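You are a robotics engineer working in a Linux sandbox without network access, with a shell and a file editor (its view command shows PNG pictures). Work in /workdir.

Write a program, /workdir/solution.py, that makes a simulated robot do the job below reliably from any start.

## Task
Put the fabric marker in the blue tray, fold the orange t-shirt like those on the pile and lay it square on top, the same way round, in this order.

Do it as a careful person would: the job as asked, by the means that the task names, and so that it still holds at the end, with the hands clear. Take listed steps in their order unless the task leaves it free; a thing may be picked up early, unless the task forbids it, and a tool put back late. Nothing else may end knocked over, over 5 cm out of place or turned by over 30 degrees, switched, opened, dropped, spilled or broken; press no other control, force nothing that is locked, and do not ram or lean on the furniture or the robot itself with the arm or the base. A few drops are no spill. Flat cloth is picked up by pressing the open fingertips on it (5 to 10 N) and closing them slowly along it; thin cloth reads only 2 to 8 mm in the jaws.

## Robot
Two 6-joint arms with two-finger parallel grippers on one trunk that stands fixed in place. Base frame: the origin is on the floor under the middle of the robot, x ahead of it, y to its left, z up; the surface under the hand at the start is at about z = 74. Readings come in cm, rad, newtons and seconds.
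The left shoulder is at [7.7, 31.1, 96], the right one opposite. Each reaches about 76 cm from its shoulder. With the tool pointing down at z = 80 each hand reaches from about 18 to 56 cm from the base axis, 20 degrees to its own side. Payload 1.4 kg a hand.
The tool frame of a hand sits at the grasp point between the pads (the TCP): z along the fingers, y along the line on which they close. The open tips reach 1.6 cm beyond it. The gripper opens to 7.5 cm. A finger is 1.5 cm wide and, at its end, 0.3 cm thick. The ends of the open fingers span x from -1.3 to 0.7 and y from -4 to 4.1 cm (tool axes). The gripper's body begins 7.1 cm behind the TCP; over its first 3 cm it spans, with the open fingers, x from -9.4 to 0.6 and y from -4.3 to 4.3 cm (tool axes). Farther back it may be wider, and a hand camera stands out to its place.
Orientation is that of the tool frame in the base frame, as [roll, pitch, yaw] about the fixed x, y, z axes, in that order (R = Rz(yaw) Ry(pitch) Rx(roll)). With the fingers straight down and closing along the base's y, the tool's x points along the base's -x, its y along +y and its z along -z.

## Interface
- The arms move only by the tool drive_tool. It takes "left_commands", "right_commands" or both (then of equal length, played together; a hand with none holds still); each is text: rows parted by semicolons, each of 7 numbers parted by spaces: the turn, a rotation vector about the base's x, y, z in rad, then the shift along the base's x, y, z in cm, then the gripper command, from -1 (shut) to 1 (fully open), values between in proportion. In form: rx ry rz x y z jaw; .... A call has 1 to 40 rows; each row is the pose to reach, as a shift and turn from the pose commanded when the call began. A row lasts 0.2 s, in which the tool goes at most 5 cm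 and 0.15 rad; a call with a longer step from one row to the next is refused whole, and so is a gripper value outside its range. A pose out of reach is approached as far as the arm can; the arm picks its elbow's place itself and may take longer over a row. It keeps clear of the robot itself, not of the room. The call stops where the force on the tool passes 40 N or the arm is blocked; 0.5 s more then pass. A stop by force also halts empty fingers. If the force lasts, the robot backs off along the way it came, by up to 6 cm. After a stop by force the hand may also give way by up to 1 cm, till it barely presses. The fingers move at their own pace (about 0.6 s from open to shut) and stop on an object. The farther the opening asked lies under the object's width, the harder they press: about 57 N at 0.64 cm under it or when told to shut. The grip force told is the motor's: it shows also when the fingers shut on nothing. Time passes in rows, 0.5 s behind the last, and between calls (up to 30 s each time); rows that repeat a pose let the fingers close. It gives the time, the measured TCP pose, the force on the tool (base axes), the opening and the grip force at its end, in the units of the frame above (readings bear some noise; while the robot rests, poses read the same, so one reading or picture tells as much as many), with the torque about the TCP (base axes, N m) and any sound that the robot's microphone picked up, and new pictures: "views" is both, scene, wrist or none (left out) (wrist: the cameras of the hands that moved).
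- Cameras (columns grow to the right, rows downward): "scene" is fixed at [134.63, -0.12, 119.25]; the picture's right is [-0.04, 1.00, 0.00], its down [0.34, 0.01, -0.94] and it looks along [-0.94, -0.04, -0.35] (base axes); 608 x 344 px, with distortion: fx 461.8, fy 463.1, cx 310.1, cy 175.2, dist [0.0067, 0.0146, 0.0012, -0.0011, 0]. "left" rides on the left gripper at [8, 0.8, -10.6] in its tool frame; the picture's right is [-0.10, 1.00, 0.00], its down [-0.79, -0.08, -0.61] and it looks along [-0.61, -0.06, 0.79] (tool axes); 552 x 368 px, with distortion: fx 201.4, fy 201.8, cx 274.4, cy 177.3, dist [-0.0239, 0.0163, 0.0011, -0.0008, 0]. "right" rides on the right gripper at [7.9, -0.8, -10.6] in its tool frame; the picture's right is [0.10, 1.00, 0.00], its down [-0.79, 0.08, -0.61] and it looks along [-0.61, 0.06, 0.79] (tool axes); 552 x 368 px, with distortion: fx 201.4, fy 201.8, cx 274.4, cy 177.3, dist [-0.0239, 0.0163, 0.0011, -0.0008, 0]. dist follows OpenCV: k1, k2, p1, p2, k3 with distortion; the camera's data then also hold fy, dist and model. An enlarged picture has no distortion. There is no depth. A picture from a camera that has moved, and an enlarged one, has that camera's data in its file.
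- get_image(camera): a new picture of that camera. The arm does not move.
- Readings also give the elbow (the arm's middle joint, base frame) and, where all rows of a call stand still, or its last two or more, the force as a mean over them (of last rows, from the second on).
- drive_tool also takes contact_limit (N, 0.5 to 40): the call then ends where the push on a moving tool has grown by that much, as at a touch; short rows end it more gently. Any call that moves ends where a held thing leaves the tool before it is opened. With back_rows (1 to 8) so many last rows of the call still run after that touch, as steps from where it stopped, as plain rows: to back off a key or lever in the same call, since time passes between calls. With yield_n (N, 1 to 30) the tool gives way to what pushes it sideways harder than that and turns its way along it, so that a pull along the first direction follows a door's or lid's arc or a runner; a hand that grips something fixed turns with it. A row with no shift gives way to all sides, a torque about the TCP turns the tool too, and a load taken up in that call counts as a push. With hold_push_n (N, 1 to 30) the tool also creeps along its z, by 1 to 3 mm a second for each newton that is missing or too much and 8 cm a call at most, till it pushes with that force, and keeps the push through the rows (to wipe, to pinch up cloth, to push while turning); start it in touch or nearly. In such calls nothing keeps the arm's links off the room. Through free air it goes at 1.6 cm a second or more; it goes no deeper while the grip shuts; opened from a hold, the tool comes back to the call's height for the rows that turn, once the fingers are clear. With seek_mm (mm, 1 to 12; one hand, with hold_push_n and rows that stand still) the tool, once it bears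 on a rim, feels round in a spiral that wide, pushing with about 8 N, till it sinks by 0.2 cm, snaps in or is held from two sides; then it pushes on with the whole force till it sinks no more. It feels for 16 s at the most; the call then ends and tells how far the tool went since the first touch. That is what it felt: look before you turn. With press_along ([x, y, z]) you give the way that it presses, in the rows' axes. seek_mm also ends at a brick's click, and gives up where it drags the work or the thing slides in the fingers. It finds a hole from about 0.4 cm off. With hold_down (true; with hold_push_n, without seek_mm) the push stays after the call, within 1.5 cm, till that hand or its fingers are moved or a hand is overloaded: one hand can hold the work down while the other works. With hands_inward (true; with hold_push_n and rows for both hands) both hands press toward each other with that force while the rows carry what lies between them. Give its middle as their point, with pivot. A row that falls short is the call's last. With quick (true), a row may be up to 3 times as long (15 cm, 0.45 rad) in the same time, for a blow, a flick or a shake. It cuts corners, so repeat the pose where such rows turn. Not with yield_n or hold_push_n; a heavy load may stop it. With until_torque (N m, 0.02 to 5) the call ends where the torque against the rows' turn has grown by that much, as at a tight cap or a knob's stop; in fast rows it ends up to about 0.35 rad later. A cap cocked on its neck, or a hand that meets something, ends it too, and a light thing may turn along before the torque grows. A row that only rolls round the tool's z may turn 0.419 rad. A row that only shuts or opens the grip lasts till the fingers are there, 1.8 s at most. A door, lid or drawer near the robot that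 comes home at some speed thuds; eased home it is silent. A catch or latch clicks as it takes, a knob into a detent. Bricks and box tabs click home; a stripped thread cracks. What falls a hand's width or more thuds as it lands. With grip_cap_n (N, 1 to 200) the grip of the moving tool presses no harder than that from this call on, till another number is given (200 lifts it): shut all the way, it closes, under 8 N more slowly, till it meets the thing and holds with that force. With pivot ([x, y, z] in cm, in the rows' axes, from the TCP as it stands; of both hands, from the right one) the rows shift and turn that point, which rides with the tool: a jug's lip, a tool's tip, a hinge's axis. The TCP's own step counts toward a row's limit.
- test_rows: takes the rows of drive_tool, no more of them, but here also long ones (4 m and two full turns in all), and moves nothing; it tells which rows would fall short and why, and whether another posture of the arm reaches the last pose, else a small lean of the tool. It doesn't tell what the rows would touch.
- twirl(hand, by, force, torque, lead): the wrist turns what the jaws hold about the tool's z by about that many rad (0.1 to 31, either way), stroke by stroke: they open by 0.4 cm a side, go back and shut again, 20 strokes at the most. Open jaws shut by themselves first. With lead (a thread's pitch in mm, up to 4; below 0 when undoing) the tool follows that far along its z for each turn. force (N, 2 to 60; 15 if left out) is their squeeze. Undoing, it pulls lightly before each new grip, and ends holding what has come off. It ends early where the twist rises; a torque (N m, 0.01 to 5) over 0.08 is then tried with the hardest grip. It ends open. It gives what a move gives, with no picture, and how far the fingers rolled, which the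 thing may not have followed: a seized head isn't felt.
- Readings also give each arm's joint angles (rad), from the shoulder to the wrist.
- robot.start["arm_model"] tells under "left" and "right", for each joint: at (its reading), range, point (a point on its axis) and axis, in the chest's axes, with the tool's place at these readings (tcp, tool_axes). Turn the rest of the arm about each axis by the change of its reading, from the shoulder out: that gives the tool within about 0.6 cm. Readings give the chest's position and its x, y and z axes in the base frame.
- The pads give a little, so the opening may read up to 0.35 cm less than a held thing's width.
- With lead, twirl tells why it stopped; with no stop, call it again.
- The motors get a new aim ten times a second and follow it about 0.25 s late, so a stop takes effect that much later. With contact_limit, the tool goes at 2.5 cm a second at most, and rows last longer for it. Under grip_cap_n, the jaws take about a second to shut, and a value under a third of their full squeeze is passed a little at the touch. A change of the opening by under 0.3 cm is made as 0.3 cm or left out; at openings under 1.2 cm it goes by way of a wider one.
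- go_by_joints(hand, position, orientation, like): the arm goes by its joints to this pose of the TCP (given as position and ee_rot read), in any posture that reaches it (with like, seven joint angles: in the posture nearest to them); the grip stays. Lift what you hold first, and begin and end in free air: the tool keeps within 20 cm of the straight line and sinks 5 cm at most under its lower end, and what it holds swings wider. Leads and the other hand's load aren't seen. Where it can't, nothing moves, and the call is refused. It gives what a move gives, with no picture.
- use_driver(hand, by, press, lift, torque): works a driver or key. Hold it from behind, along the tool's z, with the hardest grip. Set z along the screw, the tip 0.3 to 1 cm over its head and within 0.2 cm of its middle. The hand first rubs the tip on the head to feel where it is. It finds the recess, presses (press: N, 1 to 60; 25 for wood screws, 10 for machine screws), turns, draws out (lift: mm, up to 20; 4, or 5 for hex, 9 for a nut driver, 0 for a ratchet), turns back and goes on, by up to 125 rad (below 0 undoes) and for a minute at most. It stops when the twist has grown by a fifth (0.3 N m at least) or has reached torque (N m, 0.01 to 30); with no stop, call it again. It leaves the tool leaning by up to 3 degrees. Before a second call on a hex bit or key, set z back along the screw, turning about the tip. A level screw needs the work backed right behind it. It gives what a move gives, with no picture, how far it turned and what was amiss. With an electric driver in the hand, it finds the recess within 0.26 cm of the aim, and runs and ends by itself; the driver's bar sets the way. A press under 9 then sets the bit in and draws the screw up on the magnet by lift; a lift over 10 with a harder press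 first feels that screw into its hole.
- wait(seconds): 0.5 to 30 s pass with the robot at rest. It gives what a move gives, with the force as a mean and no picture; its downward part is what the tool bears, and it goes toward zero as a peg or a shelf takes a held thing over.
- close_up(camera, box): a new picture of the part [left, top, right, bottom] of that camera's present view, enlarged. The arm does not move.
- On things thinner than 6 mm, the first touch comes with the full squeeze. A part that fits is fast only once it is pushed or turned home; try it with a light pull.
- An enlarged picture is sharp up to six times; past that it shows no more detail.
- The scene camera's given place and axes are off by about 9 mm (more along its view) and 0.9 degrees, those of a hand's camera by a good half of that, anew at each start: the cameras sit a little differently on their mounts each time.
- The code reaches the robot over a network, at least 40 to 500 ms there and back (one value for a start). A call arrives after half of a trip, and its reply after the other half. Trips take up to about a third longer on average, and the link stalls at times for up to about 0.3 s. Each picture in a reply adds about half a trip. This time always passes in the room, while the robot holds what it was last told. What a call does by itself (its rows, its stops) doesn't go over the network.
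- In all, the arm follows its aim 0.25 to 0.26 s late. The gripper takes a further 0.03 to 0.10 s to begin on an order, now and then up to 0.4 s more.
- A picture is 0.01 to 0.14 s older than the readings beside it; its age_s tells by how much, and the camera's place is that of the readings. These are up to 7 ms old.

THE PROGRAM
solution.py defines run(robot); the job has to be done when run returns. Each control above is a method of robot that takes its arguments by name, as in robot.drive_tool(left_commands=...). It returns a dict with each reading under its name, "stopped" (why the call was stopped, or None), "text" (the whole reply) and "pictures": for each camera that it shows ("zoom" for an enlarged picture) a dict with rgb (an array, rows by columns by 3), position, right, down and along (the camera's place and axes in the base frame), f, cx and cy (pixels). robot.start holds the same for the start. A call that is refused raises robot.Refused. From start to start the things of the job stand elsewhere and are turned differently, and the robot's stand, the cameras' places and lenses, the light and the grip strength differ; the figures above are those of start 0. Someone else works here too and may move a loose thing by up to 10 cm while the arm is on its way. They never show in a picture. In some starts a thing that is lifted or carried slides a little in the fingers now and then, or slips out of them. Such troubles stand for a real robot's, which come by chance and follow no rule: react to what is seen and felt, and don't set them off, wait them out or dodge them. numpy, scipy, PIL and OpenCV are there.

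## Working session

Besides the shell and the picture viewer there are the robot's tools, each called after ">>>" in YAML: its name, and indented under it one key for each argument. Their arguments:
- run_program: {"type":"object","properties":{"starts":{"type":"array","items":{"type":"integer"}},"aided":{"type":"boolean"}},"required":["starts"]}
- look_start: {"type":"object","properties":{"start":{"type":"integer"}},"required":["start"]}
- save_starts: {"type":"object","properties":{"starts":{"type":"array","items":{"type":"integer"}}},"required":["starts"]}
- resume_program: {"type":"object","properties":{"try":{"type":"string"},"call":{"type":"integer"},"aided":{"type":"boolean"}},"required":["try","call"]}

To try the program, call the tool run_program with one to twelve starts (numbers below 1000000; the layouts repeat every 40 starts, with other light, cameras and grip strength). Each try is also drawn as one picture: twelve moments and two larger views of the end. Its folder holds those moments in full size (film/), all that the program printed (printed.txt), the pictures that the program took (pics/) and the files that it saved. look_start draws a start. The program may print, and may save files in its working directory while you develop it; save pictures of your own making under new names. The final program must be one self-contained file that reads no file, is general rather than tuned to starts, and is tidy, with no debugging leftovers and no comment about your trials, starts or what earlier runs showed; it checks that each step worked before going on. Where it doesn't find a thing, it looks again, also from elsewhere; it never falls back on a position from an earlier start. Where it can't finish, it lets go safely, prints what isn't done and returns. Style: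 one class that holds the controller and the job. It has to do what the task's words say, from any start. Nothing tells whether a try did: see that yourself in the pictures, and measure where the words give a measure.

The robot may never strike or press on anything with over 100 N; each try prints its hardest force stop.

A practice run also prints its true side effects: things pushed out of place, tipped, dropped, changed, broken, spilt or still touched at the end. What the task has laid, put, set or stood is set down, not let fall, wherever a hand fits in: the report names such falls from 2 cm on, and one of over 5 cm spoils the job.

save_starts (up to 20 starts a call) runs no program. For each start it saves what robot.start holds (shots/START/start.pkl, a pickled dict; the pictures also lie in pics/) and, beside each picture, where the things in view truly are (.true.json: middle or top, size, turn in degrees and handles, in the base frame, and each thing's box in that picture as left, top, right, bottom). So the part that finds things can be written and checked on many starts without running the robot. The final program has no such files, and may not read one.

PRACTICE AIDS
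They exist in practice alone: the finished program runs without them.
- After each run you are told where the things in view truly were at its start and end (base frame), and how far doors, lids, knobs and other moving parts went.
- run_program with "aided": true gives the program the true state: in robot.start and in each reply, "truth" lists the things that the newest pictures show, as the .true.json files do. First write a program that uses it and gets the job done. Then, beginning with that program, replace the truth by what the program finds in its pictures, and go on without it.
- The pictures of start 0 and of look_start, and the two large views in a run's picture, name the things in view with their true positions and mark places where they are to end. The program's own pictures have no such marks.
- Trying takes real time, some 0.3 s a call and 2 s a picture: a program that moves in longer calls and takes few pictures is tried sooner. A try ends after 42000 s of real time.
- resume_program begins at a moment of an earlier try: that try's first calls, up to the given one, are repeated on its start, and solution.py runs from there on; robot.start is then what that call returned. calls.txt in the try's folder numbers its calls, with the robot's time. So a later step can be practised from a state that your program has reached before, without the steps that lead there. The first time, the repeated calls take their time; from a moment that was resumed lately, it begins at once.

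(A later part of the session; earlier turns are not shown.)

```bash
cd /workdir && cat src/b_see.py dev/d_survey.py
```

```text
    # ---------------------------------------------------------------- pictures

    @staticmethod
    def new_view(picture, camera):
        u, _, vt = np.linalg.svd(np.array([picture["right"], picture["down"], picture["along"]], float).T)
        lens = np.array([[picture["f"], 0, picture["cx"]], [0, picture.get("fy", picture["f"]), picture["cy"]],
                         [0, 0, 1]], float)
        return {"camera": camera, "rgb": np.ascontiguousarray(picture["rgb"]), "lens": lens,
                "dist": np.array(picture.get("dist", [0] * 5), float),
                "place": np.array(picture["position"], float), "axes": u @ vt}

    @staticmethod
    def project(view, points):
        """Pixels of points; far outside the picture for those behind or beside the camera."""
        local = (points - view["place"]) @ view["axes"]
        depth = np.maximum(local[..., 2], 1e-3)
        x, y = np.clip(local[..., 0] / depth, -3, 3), np.clip(local[..., 1] / depth, -3, 3)
        k1, k2, p1, p2, k3 = view["dist"]
        r = x * x + y * y
        gain = 1 + r * (k1 + r * (k2 + r * k3))
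        gain = np.where(r < 3.5, gain, 1)
        u = x * gain + 2 * p1 * x * y + p2 * (r + 2 * x * x)
        v = y * gain + 2 * p2 * x * y + p1 * (r + 2 * y * y)
        lens = view["lens"]
        return np.stack([np.where(local[..., 2] > 0, lens[0, 0] * u + lens[0, 2], -99), lens[1, 1] * v + lens[1, 2]], -1)

    @staticmethod
    def rays(view, pixels):
        flat = cv2.undistortPoints(np.array(pixels, float).reshape(-1, 1, 2), view["lens"], view["dist"])
        return np.c_[flat.reshape(-1, 2), np.ones(len(flat))]

    @staticmethod
    def grid(box, height, scale):
        """Points of a level rectangle; rows run along x and columns along y."""
        x, y = np.meshgrid(np.arange(box[0], box[1], 1 / scale), np.arange(box[2], box[3], 1 / scale), indexing="ij")
        return np.stack([x, y, np.full_like(x, height)], -1)

    def sample(self, view, points):
        """The view's colours at a grid of points, and which of them it shows."""
        pixels = self.project(view, points).astype(np.float32)
        free = np.ones(view["rgb"].shape[:2], np.uint8)
        if view["camera"] in self.finger_mask:
            free[self.finger_mask[view["camera"]]] = 0
        free[[0, 1, -2, -1]] = free[:, [0, 1, -2, -1]] = 0
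        return (cv2.remap(view["rgb"], pixels, None, cv2.INTER_LINEAR).astype(np.float32),
                cv2.remap(free, pixels, None, cv2.INTER_NEAREST) > 0)

    def find_specks(self, view):
        """Note the marks of the bare table top, described as seen from straight above."""
        scale = 7.0
        colours, shown = self.sample(view, self.grid(BENCH, TABLE, scale))
        grey = cv2.cvtColor(colours, cv2.COLOR_RGB2GRAY)
        level = np.log(grey + 8)
        detail = np.clip(128 + 250 * (level - cv2.blur(cv2.blur(level, (29, 29)), (29, 29))), 0, 255).astype(np.uint8)
        smooth = cv2.blur(colours, (5, 5))
        bare = shown & (grey > 40) & (smooth.max(axis=2) < 1.7 * smooth.min(axis=2))
        points = self.sift.detect(detail, cv2.erode(bare.astype(np.uint8), np.ones((7, 7))))
        points = list({(round(p.pt[0]), round(p.pt[1]), round(p.size)): p for p in points if p.size > 2.6}.values())
        for point in points:
            point.angle = 0
        view["specks"] = None
        if len(points) >= 12:
            points, marks = self.sift.compute(detail, points)
            xy = np.array([p.pt[::-1] for p in points]) / scale + [BENCH[0], BENCH[2]]
            view["specks"] = {"xy": xy, "marks": marks / (np.linalg.norm(marks, axis=1, keepdims=True) + 1e-6),
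                              "rays": self.rays(view, self.project(view, np.c_[xy, np.full(len(xy), TABLE)]))}

    @staticmethod
    def common_specks(a, b, within):
        """Indices of the specks that two views share."""
        a, b = a["specks"], b["specks"]
        if a is None or b is None:
            return [], []
        unlike = 2 - 2 * a["marks"] @ b["marks"].T
        for axis in (0, 1):
            unlike[abs(a["xy"][:, None, axis] - b["xy"][:, axis]) > within] = 4
        best, each = unlike.argmin(axis=1), np.arange(len(unlike))
        first, second = np.partition(unlike, 1, axis=1)[:, :2].T
        sure = (unlike.argmin(axis=0)[best] == each) & (first < 0.7 * second) & (first < 0.35)
        i, j = each[sure], best[sure]
        if len(i) < 10:
            return [], []
        fits = cv2.findHomography(a["xy"][i], b["xy"][j], cv2.RANSAC, 0.3)[1]
        if fits is None or fits.sum() < 10:
            return [], []
        return i[fits[:, 0] > 0], j[fits[:, 0] > 0]

    @staticmethod
    def on_table(place, directions):
        return place + directions * ((TABLE - place[..., 2]) / directions[..., 2])[..., None]

    @staticmethod
    def fit(misses, count, rounds):
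        """Robust least squares on pixel misses, for unknowns with a prior spread of one.
        Gives the unknowns, what the pixels alone know of them, and the misses' sizes."""
        x = np.zeros(count)
        for _ in range(rounds):
            miss = misses(x)
            size = np.linalg.norm(miss, axis=1)
            weight = 0.7 / np.sqrt(1 + (size / max(1.5 * np.median(size), 0.5)) ** 2)[:, None]
            slope = np.stack([((misses(x + step) - miss) * weight).ravel() for step in np.eye(count) * 1e-3], 1) / 1e-3
            known = slope.T @ slope
            x = x - np.linalg.solve(known + np.eye(count), slope.T @ (miss * weight).ravel() + x)
        return x, known, np.linalg.norm(misses(x), axis=1)

    # ---------------------------------------------------------------- calibration

    POSE_NOISE = np.array([0.13] * 3 + [0.005] * 3)

    def hand_view(self, hand):
        view = self.new_view(self.robot.get_image(camera=hand)["pictures"][hand], hand)
        tcp, axes = self.reading(hand)
        view.update(tcp=tcp, tool=axes, terms=self.error_terms(hand, self.read_joints(hand)),
                    mount=(axes.T @ (view["place"] - tcp), axes.T @ view["axes"]))
        return view

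    def camera_pose(self, view, error):
        """Where a hand's camera is when the TCP is off its reading by this shift and turn."""
        axes = turn(error[3:]) @ view["tool"]
        return (view["tcp"] + error[:3] + axes @ (view["mount"][0] + self.mount_shift[view["camera"]]),
                axes @ view["mount"][1])

    def scene_view(self, box=BENCH, heights=(TABLE, TABLE + 8)):
        """An enlarged scene picture of a part of the bench."""
        whole = self.new_view(self.robot.start["pictures"]["scene"], "scene")
        if self.scene_pose:
            whole["place"], whole["axes"] = self.scene_pose
        corners = self.project(whole, np.array([[x, y, z] for x in box[:2] for y in box[2:] for z in heights], float))
        size = whole["rgb"].shape[1::-1]
        low, high = np.clip(corners.min(axis=0), 0, np.subtract(size, 20)), np.clip(corners.max(axis=0), 20, size)
        reply = self.robot.close_up(camera="scene", box=[int(v) for v in (*low, *high)])
        view = self.new_view(reply["pictures"]["zoom"], "scene")
        view["place"], view["axes"] = whole["place"], whole["axes"]
        return view

    def find_fingers(self, hand, views):
        """Mask the open fingers in a hand's camera, and place the camera by their tips."""
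        view = views[0]
        light = np.max([cv2.GaussianBlur(v["rgb"].max(axis=2).astype(np.float32), (0, 0), 0.7)
                        / np.percentile(v["rgb"].max(axis=2), 75) for v in views], axis=0)
        dark = cv2.morphologyEx((light < 0.62).astype(np.uint8), cv2.MORPH_OPEN, np.ones((2, 2)))
        parts = cv2.connectedComponents(dark)[1]
        tips = np.array([[0.3, -3.9, TCP_TO_TIP], [0.3, 3.9, TCP_TO_TIP]])
        expected = self.project(view, view["tcp"] + tips @ view["tool"].T)
        fingers, seen = np.zeros(dark.shape, bool), []
        for (u, v), side in zip(expected, (-1, 1)):
            root = parts[int(v) + 45, int(u) + side * 12]
            rows, columns = np.nonzero((parts == root) & (dark > 0))
            near = (abs(columns - u) < 25) & (abs(rows - v) < 25)
            if root and near.any():
                fingers |= parts == root
                top = near & (rows <= rows[near].min() + 2)
                seen.append([columns[top].mean(), rows[top].min()])
        fingers[int(expected[:, 1].mean()) + 105:, int(expected[0, 0]) - 110:int(expected[1, 0]) + 110] = True
        self.finger_mask[hand] = cv2.dilate(fingers.astype(np.uint8), np.ones((9, 9))) > 0
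        if len(seen) == 2 and abs(seen - expected).max() < 22:
            rays = self.rays(view, seen)

            def misses(x):
                local = (tips - view["mount"][0] - 0.35 * x) @ view["mount"][1]
                return (local[:, :2] / local[:, 2:] - rays[:, :2]) * view["lens"][0, 0]
            self.mount_shift[hand] = 0.35 * self.fit(misses, 3, 3)[0]

    def make_map(self, views):
        """Adjust all cameras and both arms' errors until the views agree on the table's specks."""
        for view in views:
            self.find_specks(view)
        links = []
        for a in range(len(views)):
            for b in range(a):
                shared = list(zip(*self.common_specks(views[a], views[b], 9.0)))
                links += [(a, b, views[a]["specks"]["rays"][i], views[b]["specks"]["rays"][j])
                          for i, j in shared[::len(shared) // 40 + 1]]
        if len(links) < 100:
            raise Failed("the pictures of the table do not match")
        first, second, first_rays, second_rays = (np.array(column) for column in zip(*links))
        source, target = np.r_[first, second], np.r_[second, first]
        source_rays, target_rays = np.r_[first_rays, second_rays], np.r_[second_rays, first_rays]
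        focal = np.array([min(view["lens"][0, 0], 700) for view in views])
        reach = [np.linalg.norm(self.on_table(views[k]["place"], views[k]["axes"] @ ray) - views[k]["place"]) ** 2
                 / (views[k]["place"][2] - TABLE) / focal[k] for k, ray in zip(source, source_rays)]
        sharper = np.array(reach) <= np.roll(reach, len(links))
        source, target, source_rays, target_rays = (a[sharper] for a in (source, target, source_rays, target_rays))

        def arm_part(x, hand):
            return x[6:36].reshape(2, 15)[HANDS.index(hand)]

        def tool_error(x, k):
            return views[k]["terms"] @ arm_part(x, views[k]["camera"]) + x[36 + 6 * k:42 + 6 * k] * self.POSE_NOISE

        def poses(x):
            return [self.camera_pose(view, tool_error(x, k)) if view["camera"] in HANDS else
                    (view["place"] + 0.8 * x[:3], turn(0.01 * x[3:6]) @ view["axes"]) for k, view in enumerate(views)]

        def misses(x):
            places, axes = (np.array(column) for column in zip(*poses(x)))
            points = self.on_table(places[source], np.einsum("nij,nj->ni", axes[source], source_rays))
            local = np.einsum("nij,ni->nj", axes[target], points - places[target])
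            return (local[:, :2] / local[:, 2:] - target_rays[:, :2]) * focal[target, None]

        x, _, sizes = self.fit(misses, 36 + 6 * sum(view["camera"] in HANDS for view in views), 7)
        if np.median(sizes) > 1.2:
            raise Failed("the pictures of the table do not agree")
        for k, (view, pose) in enumerate(zip(views, poses(x))):
            view["place"], view["axes"] = pose
            if view["camera"] not in HANDS:
                self.scene_pose = pose
            if ((source == k) | (target == k))[sizes < 1.5].sum() >= 25:
                self.map_views.append(view)
                if view["camera"] in HANDS:
                    self.note_sighting(view, tool_error(x, k), np.zeros((6, 6)))
        for hand in HANDS:
            self.goal[hand] = (*self.true_pose(hand), self.goal[hand][2])
        return sizes

    def note_sighting(self, view, error, doubt):
        """Refit an arm's errors with one more measurement of them."""
        hand = view["camera"]
        weight = np.linalg.inv(doubt + np.diag(self.POSE_NOISE ** 2))
        self.sightings[hand].append((view["terms"].T @ weight @ view["terms"], view["terms"].T @ weight @ error))
        known, pull = (sum(column) for column in zip(*self.sightings[hand]))
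        self.arm_error[hand] = np.linalg.solve(known + np.eye(15), pull)

    def look(self, hand):
        """A picture from a hand, placed on the map; it also tells the arm's error there."""
        view = self.hand_view(hand)
        expected = view["terms"] @ self.arm_error[hand]
        view["place"], view["axes"] = self.camera_pose(view, expected)
        self.find_specks(view)
        points, rays = [], []
        for other in self.map_views:
            i, j = self.common_specks(view, other, 3.0)
            if len(i):
                points += list(self.on_table(other["place"], other["specks"]["rays"][j] @ other["axes"].T))
                rays += list(view["specks"]["rays"][i])
        if len(points) >= 20:
            points, rays, spread = np.array(points), np.array(rays), np.array([0.5] * 3 + [0.02] * 3)

            def misses(x):
                place, axes = self.camera_pose(view, expected + x * spread)
                local = (points - place) @ axes
                return (local[:, :2] / local[:, 2:] - rays[:, :2]) * view["lens"][0, 0] * 0.5
            x, known, sizes = self.fit(misses, 6, 4)
            if np.median(sizes) < 1.0 and abs(x).max() < 4:
                view["place"], view["axes"] = self.camera_pose(view, expected + x * spread)
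                self.note_sighting(view, expected + x * spread,
                                   np.linalg.inv(known + 0.01 * np.eye(6)) * np.outer(spread, spread))
        return view

    SURVEY = {"left": [(33, 38, 98, 0.0, 0.15), (46, 32, 96, -1.3, 0.0), (43, 14, 96, -1.1, 0.05), (31, 14, 95, 0.6, -0.1)],
              "right": [(31, -27, 100, 1.4, -0.15), (49, -34, 96, 0.0, 0.2), (42, -16, 96, 1.3, 0.05), (30, -20, 95, -0.3, -0.1)]}

    def rest_pose(self, hand):
        return np.array([27.0, 45.0 * SIDE[hand], 99.0]), tool(0.3 * SIDE[hand]), OPEN

    def survey(self):
        """Look over the bench with all cameras and calibrate them and the arms on it."""
        views = {hand: [] for hand in HANDS}
        for stops in zip(*self.SURVEY.values()):
            self.must_move(**{hand: [(stop[:3], tool(*stop[3:]), OPEN)] for hand, stop in zip(self.SURVEY, stops)})
            for hand in HANDS:
                views[hand].append(self.hand_view(hand))
        self.must_move(**{hand: [self.rest_pose(hand)] for hand in HANDS})
        for hand in HANDS:
            views[hand].append(self.hand_view(hand))
            self.find_fingers(hand, views[hand])
        middle = (BENCH[2] + BENCH[3]) / 2
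        halves = [self.scene_view((*BENCH[:2], *span)) for span in ((BENCH[2], middle + 8), (middle - 8, BENCH[3]))]
        return self.make_map(views["left"] + views["right"] + halves)


import pickle,time
def run(robot):
    j=ShirtFolder(robot); t=time.process_time(); keep=[]
    old=j.make_map
    def mm(v): keep.extend(v); pickle.dump((v,j.finger_mask,j.mount_shift),open('raw.pkl','wb')); return old(v)
    j.make_map=mm
    s=j.survey(); out=open('out.txt','w'); np.set_printoptions(precision=2,suppress=True,linewidth=200)
    print('cpu %.1f t %.1f px %.2f n %d views %d'%(time.process_time()-t,j.last['t'],np.median(s),len(s),len(j.map_views)),j.mount_shift,file=out)
    extra=[]
    for L,R in (((50,33,88,-.2,.1),(31,-30,97,1.5,-.2)),((58,12,86,.07,.42),(56,-37,90,-.1,.15)),((30,25,90,-1.2,0),(23,0,86,.07,-.38))):
        j.must_move(left=[(L[:3],tool(*L[3:]),OPEN)],right=[(R[:3],tool(*R[3:]),OPEN)])
        for h in HANDS:
            a=j.true_pose(h); n=len(j.sightings[h]); t=time.process_time(); v=j.look(h); b=j.true_pose(h); extra.append(v)
            print(h,'cpu %.1f'%(time.process_time()-t),len(j.sightings[h])-n,'miss',a[0]-j.goal[h][0],np.degrees(turn_vector(a[1]@j.goal[h][1].T)),'upd',b[0]-a[0],np.degrees(turn_vector(b[1]@a[1].T)),file=out)
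    j.robot=None; j.sift=None; del j.make_map
    pickle.dump((j.__dict__,keep,extra),open('state.pkl','wb'))
```

```bash
cd /workdir && cat dev/e6.py dev/var.py dev/keys.py dev/fake.py dev/sheet.py dev/top.py; cat dev/lib.py
```

```text
def unit(a): return np.array([np.cos(a),np.sin(a),0])
Z=np.array([0,0,1.])
def run(robot):
    b=Bot(robot); k=which(robot)
    V=dict(Hr=21.5,sr=-11,bulge=1,ratio=1.15,roll=.3,se=9.5,w2=3.2,F2=8,d0=1,dz=1,um=21.5,vl=1.7,vr=17.2,pl=.5,pr=.35,phi=40)
    V.update(VAR.get(k,{})); print(k,V,file=b.out)
    w=3.2; F=7.5
    th=.0713; eu=unit(th); ev=unit(th+np.pi/2); O=np.array([19.7,-.6,0])
    vc=9.7; U={'left':40.,'right':2.2}; L=U['left']-U['right']
    P={h:O+eu*U[h]+ev*vc for h in HANDS}; pit={'left':.42,'right':-.38}
    R={h:ori(th,pit[h]) for h in HANDS}
    def pinch(P,R,w,F,z):
        b.go({h:[(*pressed(h,P[h]+Z*z,R[h],F),w)] for h in HANDS},'press',step=1.2)
        b.play({h:[(b.cmd[h][0]-Z*.06*(i+1),b.cmd[h][1],w*max(0,1-(i+1)/5)) for i in range(6)] for h in HANDS},'pinch')
    b.go({'left':[([32,25,95],ori(0),w),(P['left']+Z*86,R['left'],w),(P['left']+Z*77,R['left'],w)],'right':[([30,-15,95],ori(0),w),([25,-2,86],R['right'],w),(P['right']+Z*77,R['right'],w)]},'above',step=[4,4,2.5])
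    pinch(P,R,w,F,75.9)
    b.go({'left':[(P['left']+Z*80.5,R['left'],0)],'right':[(P['right']+Z*80-ev*2.5,R['right'],0)]},'up',step=2.4)
    if min(b.last[h+'_grip_width'] for h in HANDS)<.05: return
    phi=np.radians(V['phi']); C=np.array([42.8,4,0]); e1=unit(phi); e2=unit(phi+np.pi/2)
    def poses(c,a,H,t=1,rl=0):
        return {h:(c+unit(a)*sg*(L+.6)/2+Z*(74+H),Rot.from_rotvec(-unit(a)*rl).as_matrix()@ori(a,pit[h]*(1-t)+(.3*t if h=='left' else -.1*t)),0) for h,sg in (('left',1),('right',-1))}
    def play(ps,tag,**kw): b.play({h:[p[h] for p in ps] for h in HANDS},tag,**kw)
    H0=37.5; Hr=V['Hr']; sr=V['sr']; s0=sr+(H0-Hr)*V['ratio']; se=V['se']
    c0=(b.cmd['left'][0]+b.cmd['right'][0])/2; H=c0[2]-74; c0[2]=0; d=b.cmd['left'][0]-b.cmd['right'][0]; a0=np.arctan2(d[1],d[0]); c1=C+e2*s0
    play([poses(c0+(c1-c0)*t,a0+(phi-a0)*(1-(1-t)**1.6),H+(H0-H)*t,t) for t in ease(14)]+[poses(c1,phi,H0)],'lift')
    play([poses(C+e2*s,phi,H) for s,H in line([s0,H0],[sr,Hr],2.5)],'stage1')
    zoom(b,[20,-25,74],[68,30,100])
    play([poses(C+e2*(sr+(se-sr)*t+V['bulge']*2.83*t*(1-t)),phi,Hr+(2.8-Hr)*t+V['bulge']*2.83*t*(1-t),1,V['roll']*t) for t in ease(13)],'stage2')
    b.go({h:[(b.cmd[h][0]+Z*.2,None,2.5),(b.cmd[h][0]+Z*.5,None,2.5),(b.cmd[h][0]+e2*1.+Z*3,None,2.5),(b.cmd[h][0]+e2*1.5+Z*9,None,2.5)] for h in HANDS},'release',step=3)
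    w=V['w2']; M=C+e1*(V['um']-21.1); P={'left':M+e2*(se-V['vl']),'right':M+e2*(se-V['vr'])}; pit={'left':V['pl'],'right':V['pr']}
    R={'left':ori(phi-np.pi/2,pit['left']),'right':ori(phi+np.pi/2-.1,pit['right'])}
    b.go({'left':[(C+e2*22+Z*98,ori(phi-np.pi/2,.2),7.5)],'right':[(C-e2*20-e1*6+Z*98,ori(phi+1.,.2),7.5)]},'away',step=4.5,turn=.14,views='wrist')
    zoom(b,[20,-20,74],[68,28,78])
    b.go({h:[(P[h]+Z*84,R[h],w),(P[h]+Z*78,R[h],w)] for h in HANDS},'above2',step=[4,2.5],views='wrist')
    pinch(P,R,w,V['F2'],76.3)
    D=np.linalg.norm(P['left']-P['right'])+.3
    def poses(c,a,z,t=1,rl=0):
        return {h:(c+unit(a+np.pi/2)*sg*D/2+Z*z,Rot.from_rotvec(unit(a+np.pi/2)*rl).as_matrix()@ori(a-sg*np.pi/2-(.1 if sg<0 else 0),pit[h]),0) for h,sg in (('left',1),('right',-1))}
    c0=(P['left']+P['right'])/2
    play([poses(c0,phi,z) for z, in line([78],[100],3)],'lift2',views='wrist')
    zoom(b,[25,-15,74],[60,20,104])
    if min(b.last[h+'_grip_width'] for h in HANDS)<.05: return
    px,py,pa=PILES[k]; pa=np.radians(pa); pc=np.array([px,py,0]); pu=unit(pa)
    zt=80.2+23.2+V['dz']; c1=pc+pu*(11.45+V['d0'])
    play([poses(c0+(c1-c0)*t,phi+(pa-phi)*min(1,t*1.3),100+(max(zt,104.5)-100)*min(1,t*3)) for t in ease(17)]+[poses(c1,pa,zt)]*2,'carry')
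    zoom(b,[18,-50,76],[50,-15,108])
    c2=pc-pu*10.7; c2=c2+pu*max(0,18.6-c2[0]+8*abs(np.sin(pa)))
    play([poses(c1+(c2-c1)*t+pu*-V['bulge']*2.83*t*(1-t),pa,zt+(84.2-zt)*t+V['bulge']*2.83*t*(1-t)) for t in ease(15)],'lay',views='wrist')
    zoom(b,[15,-50,74],[48,-18,90])
    b.go({h:[(b.cmd[h][0]+Z*.2+pu*.3,None,2.),(b.cmd[h][0]+Z*.5+pu*.3,None,2.),(b.cmd[h][0]+Z*8+pu*.5,None,2.)] for h in HANDS},'release2',step=3)
    b.go({'left':[([28,-10,100],ori(-1.3,.5),7.5),([32,15,100],ori(-.5,.2),7.5)],'right':[([24,-42,98],ori(.9,.2),7.5),([36,py,103],ori(0,.1),7.5)]},'away2',step=4.5,turn=.14,views='wrist')
    zoom(b,[15,-50,74],[48,-18,86])
VAR={1:{},9:dict(Hr=22.5,bulge=0),10:dict(sr=-12.5,bulge=2,w2=4.5),12:dict(Hr=20.5,sr=-13,bulge=2,d0=2.5,dz=-1.5),19:dict(Hr=22.5,sr=-10,bulge=1.5,ratio=1.,w2=2.4),24:dict(ratio=1.4,F2=10,vl=2.5,vr=16.5),25:dict(roll=0,pl=.6,pr=.25,w2=4),38:dict(Hr=23,sr=-11.5,roll=.5,d0=2.5,dz=-1.5,w2=4)}
KEYS={0: [26.71, 46.07, 99.91, 30.11, -14.37, 98.37], 1: [30.73, 13.57, 95.27, 30.76, -13.13, 95.26], 2: [26.26, 46.04, 98.1, 31.0, -12.28, 95.31], 3: [24.79, 10.73, 101.15, 37.66, -18.99, 95.29], 4: [31.05, 11.98, 95.33, 31.24, -11.69, 95.3], 5: [32.97, 52.34, 95.39, 24.96, -10.01, 100.83], 6: [35.06, 18.36, 95.32, 31.46, -10.87, 95.37], 7: [26.8, 45.99, 101.14, 30.94, -13.0, 95.37], 8: [25.95, 46.29, 101.71, 30.98, -12.26, 98.98], 9: [31.64, 10.55, 98.91, 30.77, -11.75, 95.41], 10: [32.24, 52.96, 95.38, 30.14, -14.37, 101.52], 11: [35.21, 18.36, 95.32, 35.46, -17.33, 95.3], 12: [31.78, 11.28, 97.95, 30.79, -12.86, 95.34], 13: [36.04, 16.17, 95.35, 25.24, -10.39, 102.04], 14: [29.99, 14.69, 100.07, 30.81, -12.69, 95.3], 15: [31.4, 13.02, 98.4, 29.7, -15.24, 97.5], 16: [35.57, 17.05, 95.31, 30.81, -12.04, 97.66], 17: [33.6, 51.32, 95.13, 31.26, -11.72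, 99.21], 18: [30.69, 13.08, 95.25, 28.86, -16.76, 101.26], 19: [25.92, 46.95, 95.19, 37.92, -18.93, 95.27], 20: [26.51, 45.73, 101.55, 31.26, -11.68, 95.36], 21: [32.36, 7.82, 95.4, 28.38, -17.36, 101.6], 22: [32.77, 52.34, 95.34, 29.79, -15.03, 100.75], 23: [26.22, 46.29, 95.16, 30.9, -12.44, 95.33], 24: [35.39, 18.29, 95.32, 30.45, -13.64, 98.88], 25: [31.66, 10.2, 95.3, 30.85, -13.3, 101.51], 26: [30.92, 13.11, 95.34, 30.97, -12.61, 99.06], 27: [26.14, 7.54, 99.22, 30.71, -13.22, 98.93], 28: [26.16, 46.65, 95.16, 31.15, -12.02, 95.33], 29: [35.79, 17.34, 95.36, 30.3, -14.1, 97.74], 30: [25.25, 9.97, 101.25, 30.02, -14.48, 97.58], 31: [35.81, 17.28, 95.35, 34.52, -18.2, 95.32], 32: [36.1, 15.88, 95.31, 25.44, -9.52, 101.99], 33: [32.32, 53.45, 95.4, 25.2, -9.98, 101.77], 34: [31.35, 12.19, 99.92, 36.47, -15.66, 95.29], 35: [31.27, 11.64, 95.31, 25.7, -9.07, 100.12], 36: [30.49, 13.53, 98.7, 31.23, -11.6, 97.72], 37: [35.96, 16.68, 95.3, 26.16, -8.57, 99.21], 38: [31.15, 11.98, 99.77, 35.93, -16.48, 95.3], 39: [35.76, 17.17, 95.29, 30.84, -13.19, 100.89]}
def which(robot):
    v=np.array([*robot.start["left_position"],*robot.start["right_position"]])
    return min(KEYS,key=lambda k:np.abs(v-KEYS[k]).sum())

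PILES={0: [30.0, -32.4, 1.0], 1: [31.1, -35.8, -1.0], 2: [31.5, -37.2, 6.0], 3: [30.8, -32.2, -2.0], 4: [29.1, -36.6, 0.0], 5: [31.1, -32.0, -5.0], 6: [31.5, -35.1, 5.0], 7: [30.1, -36.8, -2.0], 8: [30.1, -33.3, 3.0], 9: [31.0, -32.7, 3.0], 10: [30.6, -34.4, -5.0], 11: [31.5, -32.6, -5.0], 12: [30.1, -30.0, 0.0], 13: [29.9, -31.5, 1.0], 14: [31.6, -37.1, 3.0], 15: [31.3, -31.3, 5.0], 16: [31.0, -35.1, 6.0], 17: [31.1, -37.2, 2.0], 18: [31.7, -35.9, 5.0], 19: [31.1, -32.8, -7.0], 20: [31.2, -33.3, -5.0], 21: [30.5, -34.2, -2.0], 22: [30.8, -30.4, 3.0], 23: [31.6, -35.3, -7.0], 24: [31.1, -30.5, -7.0], 25: [31.3, -37.8, -1.0], 26: [30.5, -37.5, 0.0], 27: [31.0, -34.0, -9.0], 28: [31.4, -28.8, -4.0], 29: [32.3, -34.1, 2.0], 30: [31.7, -35.7, 4.0], 31: [31.6, -37.3, 0.0], 32: [31.7, -28.6, -1.0], 33: [30.3, -30.2, 4.0], 34: [29.3, -34.7, 1.0], 35: [31.5, -36.0, 0.0], 36: [31.5, -30.2, 0.0], 37: [30.9, -36.0, 10.0], 38: [32.3, -35.6, 1.0], 39: [31.5, -34.6, -4.0]}
"""kinematic stand-in for the robot, to catch refused rows before a real try"""
import sys,pickle,numpy as np,importlib.util,copy
from scipy.spatial.transform import Rotation as Rot
sys.path.insert(0,'/workdir/dev'); import lib
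class Fake:
    class Refused(Exception): pass
    def __init__(s,k):
        s.start=pickle.load(open(f'/workdir/shots/{k}/start.pkl','rb')); s.r=dict(s.start); s.t=0
        s.c={h:(np.array(s.r[h+'_position']),Rot.from_euler('xyz',s.r[h+'_ee_rot'])) for h in ('left','right')}
    def drive_tool(s,**a):
        r=dict(s.r)
        for h in ('left','right'):
            if h+'_commands' not in a: continue
            rows=np.array([[float(x) for x in l.split()] for l in a[h+'_commands'].split(';')]); assert len(rows)<=40
            p0,R0=s.c[h]; pp,Rp=p0,R0
            for i,w in enumerate(rows):
                p=p0+w[3:6]; R=Rot.from_rotvec(w[:3])*R0
                assert np.linalg.norm(p-pp)<=5.001 and (R*Rp.inv()).magnitude()<=.1501,(h,i,np.linalg.norm(p-pp),(R*Rp.inv()).magnitude())
                m=lib.margin(h,p,R.as_matrix())
                if m<0: print('   !! out of reach',h,i,p,m)
                pp,Rp=p,R
            if 'hold_push_n' in a: p=p.copy()
            s.c[h]=(p,R); r[h+'_position']=list(p); r[h+'_ee_rot']=list(R.as_euler('xyz')); r[h+'_grip_width']=max(.3,(w[6]+1)*3.75)
        s.t+=len(rows)*.2+.7; r['t']=s.t; s.r=r; return r
    def close_up(s,**a): return s.r
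    def get_image(s,**a): return s.r
    def wait(s,**a): return s.r
if __name__=='__main__':
    sp=importlib.util.spec_from_file_location('sol','/workdir/solution.py'); m=importlib.util.module_from_spec(sp); sp.loader.exec_module(m)
    for k in sys.argv[1:]: m.run(Fake(int(k)))
import sys,glob,cv2,numpy as np,os
def sheet(files,out,cols=3,w=600):
    ims=[]
    for f in files:
        i=cv2.imread(f); i=cv2.resize(i,(w,int(round(w*i.shape[0]/i.shape[1]))),interpolation=cv2.INTER_AREA)
        cv2.putText(i,f.split('/')[-3][4:]+' '+os.path.basename(f)[:-4],(4,16),0,.5,(0,255,255),1); ims.append(i)
    rows=[]
    for k in range(0,len(ims),cols):
        r=ims[k:k+cols]; h=max(i.shape[0] for i in r)
        r=[np.vstack([i,np.zeros((h-i.shape[0],w,3),np.uint8)]) for i in r]
        while len(r)<cols: r.append(np.zeros((h,w,3),np.uint8))
        rows.append(np.hstack(r))
    cv2.imwrite(out,np.vstack(rows))
if __name__=='__main__':
    # sheet.py cols width run:kind:indices ...   e.g. 012_start1:zoom:0,2,-1
    fs=[]
    for a in sys.argv[3:]:
        r,kind,*ix=a.split(':'); l=[f for f in sorted(glob.glob(f'/workdir/runs/{r}/pics/*{kind}*.png')) if '/000_' not in f]
        fs+=[l[int(i)] for i in ix[0].split(',') if -len(l)<=int(i)<len(l)] if ix else l
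    sheet(fs,'/workdir/pics/a.png',int(sys.argv[1]),int(sys.argv[2]))
import sys,glob,json,cv2,numpy as np,os
def load(f):
    d=json.load(open(f[:-4]+'.json')); d['rgb']=cv2.imread(f)[:,:,::-1]; return d
def proj(pic,P):
    d=P-np.array(pic['position']); z=d@np.array(pic['along']); x=d@np.array(pic['right'])/z; y=d@np.array(pic['down'])/z
    k=pic.get('dist')
    if k is not None:
        r=x*x+y*y; s=1+k[0]*r+k[1]*r*r+k[4]*r**3
        x,y=x*s+2*k[2]*x*y+k[3]*(r+2*x*x),y*s+k[2]*(r+2*y*y)+2*k[3]*x*y
    u=pic['cx']+pic['f']*x; v=pic['cy']+pic.get('fy',pic['f'])*y
    return np.where(z>0,u,-1),np.where(z>0,v,-1)
def top(pic,box,z,s=10):
    x0,x1,y0,y1=box
    X,Y=np.meshgrid(np.arange(x1,x0,-1/s),np.arange(y1,y0,-1/s),indexing='ij')
    u,v=proj(pic,np.stack([X,Y,np.full_like(X,z)],-1))
    im=cv2.remap(np.ascontiguousarray(pic['rgb'][:,:,::-1]),u.astype('f4'),v.astype('f4'),cv2.INTER_LINEAR)
    g=im.copy()
    for x in range(int(np.ceil(x0/5))*5,int(x1)+1,5): cv2.line(g,(0,int((x1-x)*s)),(9999,int((x1-x)*s)),(255,255,255),1); cv2.putText(im,str(x),(0,int((x1-x)*s)),0,.35,(0,255,255),1); cv2.putText(g,str(x),(0,int((x1-x)*s)),0,.35,(0,255,255),1)
    for y in range(int(np.ceil(y0/5))*5,int(y1)+1,5): cv2.line(g,(int((y1-y)*s),0),(int((y1-y)*s),9999),(255,255,255),1); cv2.putText(im,str(y),(int((y1-y)*s),10),0,.35,(0,255,255),1); cv2.putText(g,str(y),(int((y1-y)*s),10),0,.35,(0,255,255),1)
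    return cv2.addWeighted(im,.75,g,.25,0)
if __name__=='__main__':
    box=[float(v) for v in sys.argv[1].split(',')]; z=box.pop(); fs=[]
    for a in sys.argv[2:]:
        r,p=a.split(':'); fs+=sorted(glob.glob('/workdir/runs/%s/pics/%s.png'%(r,p)))
    s=min(14,1800/min(len(fs),4)/(box[3]-box[2])); ims=[top(load(f),box,z,s) for f in fs]
    for i,f in zip(ims,fs): cv2.putText(i,f.split('/')[-3]+' '+os.path.basename(f)[:-4],(20,30),0,.5,(255,255,0),1)
    c=min(4,len(ims))
    while len(ims)%c: ims.append(ims[0]*0)
    cv2.imwrite('/workdir/pics/t.png',np.vstack([np.hstack(ims[i:i+c]) for i in range(0,len(ims),c)]))
import numpy as np, time, json
from scipy.spatial.transform import Rotation as Rot
np.set_printoptions(precision=2,suppress=True,linewidth=200)
HANDS=('left','right')
DOWN=np.diag([-1.,1,-1])
AXIS={'left':np.array([6.,30]),'right':np.array([6.,-30])}
def rz(a): return Rot.from_rotvec([0,0,a]).as_matrix()
def ori(yaw,pitch=0.,roll=0.):
    """yaw: heading of the hand's back; pitch: fingers forward; roll about heading"""
    return rz(yaw)@Rot.from_rotvec([roll,0,0]).as_matrix()@Rot.from_rotvec([0,-pitch,0]).as_matrix()@DOWN
def ik(h,p,R):
    W=np.asarray(p,float)-R@np.array([4.4,0,16.63])
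    d=W[:2]-AXIS[h]; q1=np.arctan2(d[1],d[0]); Rl=rz(-q1)@R
    z=Rl[:,2]; n=np.hypot(z[0],z[2])
    dn=np.array([z[0],z[2]])/n
    j4=np.array([np.hypot(*d)-2,W[2]-96])-7.4*dn
    L=np.hypot(*j4); a,b=26.4,25.224
    if L>a+b-1e-6: return None
    al=np.arctan2(j4[1],j4[0]); up=al+np.arccos(np.clip((a*a+L*L-b*b)/(2*a*L),-1,1))
    e=j4-a*np.array([np.cos(up),np.sin(up)]); fo=np.arctan2(e[1],e[0])-np.arctan2(6,24.5)
    q2=np.pi/2-up; q3=up-fo; pitch=np.arctan2(dn[0],-dn[1]); q4=np.pi/2+fo-pitch
    q5=np.arcsin(z[1])
    B=Rot.from_rotvec([0,-pitch,0]).as_matrix()@Rot.from_rotvec([q5,0,0]).as_matrix()@DOWN
    M=B.T@Rl; q6=np.arctan2(M[1,0],M[0,0])
    return np.array([q1,q2,q3,q4,q5,q6])
def margin(h,p,R,six=True):
    q=ik(h,p,R)
    if q is None: return -1
    return min(q[1]+1.536,2.059-q[1],q[2]-0.4,3.054-q[2],1.536-abs(q[3]),1.536-abs(q[4]),2.059-abs(q[5]) if six else 9)
def txt(R): return "; ".join(" ".join("%.4f"%v for v in r) for r in R)
def jaw(w): return float(np.clip(w/3.75-1,-1,1))
class Bot:
    def __init__(s,robot):
        s.r=robot; s.last=robot.start; s.cmd={}; s.w={}; s.t0=time.time(); s.out=open('out.txt','w',buffering=1)
        for h in HANDS: s.sync(h); s.w[h]=s.last[h+'_grip_width'] if s.last[h+'_grasp_force']<10 else 0.
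    def pose(s,h): return np.array(s.last[h+'_position']),Rot.from_euler('xyz',s.last[h+'_ee_rot']).as_matrix()
    def sync(s,h): s.cmd[h]=s.pose(h)
    def log(s,tag,hs=HANDS):
        r=s.last; o='%s t=%.1f real=%.0f'%(tag,r['t'],time.time()-s.t0)
        for h in hs:
            o+=' | %s p=%s dp=%s F=%s w=%.2f g=%.0f'%(h[0],np.array(r[h+'_position']),np.array(r[h+'_position'])-s.cmd[h][0],np.array(r[h+'_force']),r[h+'_grip_width'],r[h+'_grasp_force'])
        if r['stopped']: o+=' STOP '+str(r['stopped'])
        for k in r:
            if 'reach' in k or 'sound' in k or 'push' in k or 'press' in k: o+=' [%s: %s]'%(k,r[k])
        print(o,file=s.out)
        for t in r.get('truth',[]):
            if t['name']=='orange t-shirt': print('     shirt',str([t['own_corners'],t['neck'],t['top_z'],t['lies_open']]).replace(' ',''),file=s.out)
    def play(s,paths,tag='',**kw):
        """paths: hand -> list of (p,R,width)"""
        n=max(len(v) for v in paths.values())
        paths={h:reachable(h,list(v)+[v[-1]]*(n-len(v))) for h,v in paths.items()}
        cur={h:(*s.cmd[h],s.w[h]) for h in paths}; fine={h:[] for h in paths}
        for i in range(n):
            m=max(max(np.linalg.norm(v[i][0]-cur[h][0])/4.9,Rot.from_matrix(v[i][1]@cur[h][1].T).magnitude()/.148,1) for h,v in paths.items())
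            for h,v in paths.items(): fine[h]+=s.seg(cur[h],v[i],int(np.ceil(m-1e-9))); cur[h]=v[i]
        if len(fine)==2:
            c=min(clearance(l,r) for l,r in zip(fine['left'],fine['right']))
            tag+=' c=%.1f'%c
        paths=fine; n=len(next(iter(fine.values())))
        for i in range(0,n,40):
            a={}
            for h,v in paths.items():
                p0,R0=s.cmd[h]
                a[h+'_commands']=txt([[*Rot.from_matrix(R@R0.T).as_rotvec(),*(p-p0),jaw(w)] for p,R,w in v[i:i+40]])
            k=dict(kw)
            if i+40<n: k.pop('views',None)
            s.last=s.r.drive_tool(**a,**k)
            short=s.last['stopped'] or any('reach' in x for x in s.last)
            for h,v in paths.items():
                p,R,w=v[i:i+40][-1]; s.cmd[h]=(np.array(p),R); s.w[h]=w
            s.log(tag,list(paths))
            if short or 'hold_push_n' in kw:
                for h in paths: s.sync(h)
            if s.last['stopped']: raise RuntimeError('short '+tag)
        return s.last
    def seg(s,a,b,n):
        rv=Rot.from_matrix(b[1]@a[1].T).as_rotvec()
        return [(a[0]+(b[0]-a[0])*t,Rot.from_rotvec(rv*t).as_matrix()@a[1],a[2]+(b[2]-a[2])*t) for t in np.arange(1,n+1)/n]
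    def way(s,pts,step=3.,turn=.12):
        """pts: hand -> list of (p,R,w), any of them None to keep"""
        cur={h:(*s.cmd[h],s.w[h]) for h in pts}; out={h:[] for h in pts}
        for i in range(len(next(iter(pts.values())))):
            nx={h:tuple(c if v is None else (np.array(v,float) if j<2 else v) for j,(c,v) in enumerate(zip(cur[h],pts[h][i]))) for h in pts}
            st=step[i] if np.ndim(step) else step
            n=max(max(np.linalg.norm(nx[h][0]-cur[h][0])/st,Rot.from_matrix(nx[h][1]@cur[h][1].T).magnitude()/turn,1) for h in pts)
            for h in pts: out[h]+=s.seg(cur[h],nx[h],int(np.ceil(n-1e-6)))
            cur=nx
        return out
    def go(s,pts,tag='',step=3.,turn=.12,**kw): return s.play(s.way(pts,step,turn),tag,**kw)
    def test(s,h,p,R):
        p0,R0=s.cmd[h]
        return s.r.test_rows(**{h+'_commands':txt([[*Rot.from_matrix(R@R0.T).as_rotvec(),*(np.array(p)-p0),1]])})
def project(pic,P):
    d=np.atleast_2d(P)-pic['position']; z=d@pic['along']
    return np.stack([pic['cx']+pic['f']*(d@pic['right'])/z,pic['cy']+pic.get('fy',pic['f'])*(d@pic['down'])/z],1)
def zoom(b,lo,hi):
    pic=b.r.start['pictures'].get('scene') or b.r.get_image(camera='scene')['pictures']['scene']
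    uv=project(pic,np.array([[x,y,z] for x in (lo[0],hi[0]) for y in (lo[1],hi[1]) for z in (lo[2],hi[2])],float))
    a=np.clip(uv.min(0),0,[600,340]); c=np.clip(uv.max(0),8,[608,344])
    return b.r.close_up(camera='scene',box=[int(a[0]),int(a[1]),int(c[0]),int(c[1])])
def pinch(b,hs,push=7,n=6,views='wrist'):
    b.play({h:[(*b.cmd[h],b.w[h])]*3+[(*b.cmd[h],b.w[h]*(1-(i+1)/n)) for i in range(n)]+[(*b.cmd[h],0)] for h in hs},'pinch',hold_push_n=push,views=views)
def leaned(h,p,R,a):
    d=np.asarray(p[:2],float)-AXIS[h]; d/=np.linalg.norm(d)
    return Rot.from_rotvec(np.array([d[1],-d[0],0])*a).as_matrix()@R
def need(h,p,R,m=.07):
    for a in np.arange(0,1.5,.02):
        if margin(h,p,leaned(h,p,R,a),False)>m: return a
    raise ValueError(('unreachable',h,p))
def pitched(h,p,yaw,m=.12,p0=0.):
    for a in np.arange(p0,1.,.02):
        if margin(h,p,ori(yaw,a))>m: return ori(yaw,a)
    raise ValueError(('unreachable',h,p))
def reachable(h,path,rate=.07):
    a=np.array([need(h,p,R) for p,R,w in path]); i=np.arange(len(a))
    a=(a[None]-rate*np.abs(i[:,None]-i[None])).max(1)
    out=[]
    for (p,R,w),x in zip(path,a):
        R=leaned(h,p,R,x)
        for _ in range(3):
            q=ik(h,p,R)
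            if q is not None and abs(q[5])>1.96: R=R@rz(np.sign(q[5])*1.95-q[5])
        out.append((p,R,w))
    return out
def ease(n):
    t=np.arange(1,n+1)/n; k=min(.5,2.5/n)
    v=np.minimum(1,np.minimum(t-.5/n,1-t+.5/n)/k); return np.cumsum(v)/v.sum()
def line(a,b,step):
    a=np.array(a,float); b=np.array(b,float); n=int(np.ceil(np.linalg.norm(b-a)/step))+2
    return [a+(b-a)*t for t in ease(n)]
def blend(b,h,path,n=4):
    """ease the first rows' orientation in from the commanded one"""
    out=[]; R0=b.cmd[h][1]
    for p,R,w in path:
        rv=Rot.from_matrix(R@R0.T).as_rotvec(); m=np.linalg.norm(rv)
        if m>.14: R=Rot.from_rotvec(rv*.14/m).as_matrix()@R0
        out.append((p,R,w)); R0=R
    return out
def pinch(b,hs,push=7,n=5,views='wrist'):
    e=np.array([0,0,-.01])
    b.play({h:[(*b.cmd[h],b.w[h])]*3+[(b.cmd[h][0]+e*(i+1),b.cmd[h][1],b.w[h]*(1-(i+1)/n)) for i in range(n)]+[(*b.cmd[h],0)] for h in hs},'pinch',hold_push_n=push,views=views)
def unpress(b,hs,dz=7):
    Rs={h:b.cmd[h][1] for h in hs}
    b.go({h:[(b.cmd[h][0]+[0,0,dz],None,0)] for h in hs},'up',step=2.4)
    for h in hs: b.sync(h); b.cmd[h][0][2]+=.4
def settle(b,tg):
    """shift the command so that the measured place meets tg"""
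    b.go({h:[(b.cmd[h][0]+(tg[h]-b.pose(h)[0]),None,None)] for h in tg},'fix')
import re
def probe(b,pts):
    a={}
    for h,v in pts.items():
        p0,R0=b.cmd[h]
        a[h+'_commands']=txt([[*Rot.from_matrix(R@R0.T).as_rotvec(),*(np.array(p)-p0),-1] for p,R in v])
    t=b.r.test_rows(**a)['text']
    m=re.findall(r'(\w+) hand would fall short.*?\(row (\d+): ([^;]*); short by ([\d.]+) cm',t)
    return [(h[0],int(r),w.replace('the arm would meet ',''),float(d)) for h,r,w,d in m] or t[:40]
def spheres(h,p,R):
    q=ik(h,p,R); p=np.asarray(p,float); u=np.array([np.cos(q[0]),np.sin(q[0]),0]); Z=np.array([0,0,1.])
    B=np.array([*AXIS[h],96.]); S=B+2*u; up=np.pi/2-q[1]; E=S+26.4*(np.cos(up)*u+np.sin(up)*Z)
    fo=up-q[2]; f=np.cos(fo)*u+np.sin(fo)*Z; g=-np.sin(fo)*u+np.cos(fo)*Z; J=E+24.5*f+6*g
    W=p-R@np.array([4.4,0,16.63]); dn=(W-J)/7.4; ax=np.cross(dn,np.cross(Z,u)); ax=ax*np.sign(ax@(u*(-dn[2])+Z*(dn@u)))
    out=[]
    def cap(a,b,r,n): out.extend([*(a+(b-a)*t),r] for t in np.linspace(0,1,n))
    cap(B-Z*9,B,4.5,3); cap(S,E,4,10); cap(E,E+6*g+4*f,4,3); cap(E+6*g+4*f,J,3.3,8); cap(J,W+ax*6,3.3,4); cap(W,W+ax*7,3.2,3)
    T=lambda x,y,z:p+R@np.array([x,y,z])
    cap(W,T(-4.4,0,-9),3.3,4)
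    for x in (-.9,-4.4,-7.9): cap(T(x,-3.6,-8.3),T(x,3.6,-8.3),1.7,4)
    cap(T(0,0,1),T(-2,0,-6),1.5,3); cap(T(0,0,-11),T(8.5,0,-11),.8,5); cap(T(8.5,0,-11),T(9,0,-11.5),1.8,2)
    return np.array(out)
def clearance(L,R):
    a=spheres('left',*L[:2]); b=spheres('right',*R[:2])
    return (np.linalg.norm(a[:,None,:3]-b[None,:,:3],axis=2)-a[:,None,3]-b[None,:,3]).min()

def pressed(h,p,R,F):
    """the command under which the soft arm at (p,R) pushes down with F newtons"""
    q=ik(h,p,R); Ji=np.zeros((6,6))
    for i in range(3):
        e=np.eye(3)[i]; Ji[:,i]=(ik(h,p+e*.01,R)-q)/1e-4; Ji[:,3+i]=(ik(h,p,Rot.from_rotvec(e*1e-3).as_matrix()@R)-q)/1e-3
    J=np.linalg.inv(Ji); tau=J.T@np.array([0,0,-F,0,0,0]); qc=q+tau/np.array([80,80,80,10,10,10.])
    return fk(h,qc)
def fk(h,q):
    up=np.pi/2-q[1]; fo=up-q[2]; pitch=np.pi/2+fo-q[3]
    r=2+26.4*np.cos(up)+24.5*np.cos(fo)-6*np.sin(fo)+7.4*np.sin(pitch)
    z=96+26.4*np.sin(up)+24.5*np.sin(fo)+6*np.cos(fo)-7.4*np.cos(pitch)
    R=rz(q[0])@Rot.from_rotvec([0,-pitch,0]).as_matrix()@Rot.from_rotvec([q[4],0,0]).as_matrix()@DOWN@rz(q[5])
    return np.array([*(AXIS[h]+r*np.array([np.cos(q[0]),np.sin(q[0])])),z])+R@np.array([4.4,0,16.63]),R
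```

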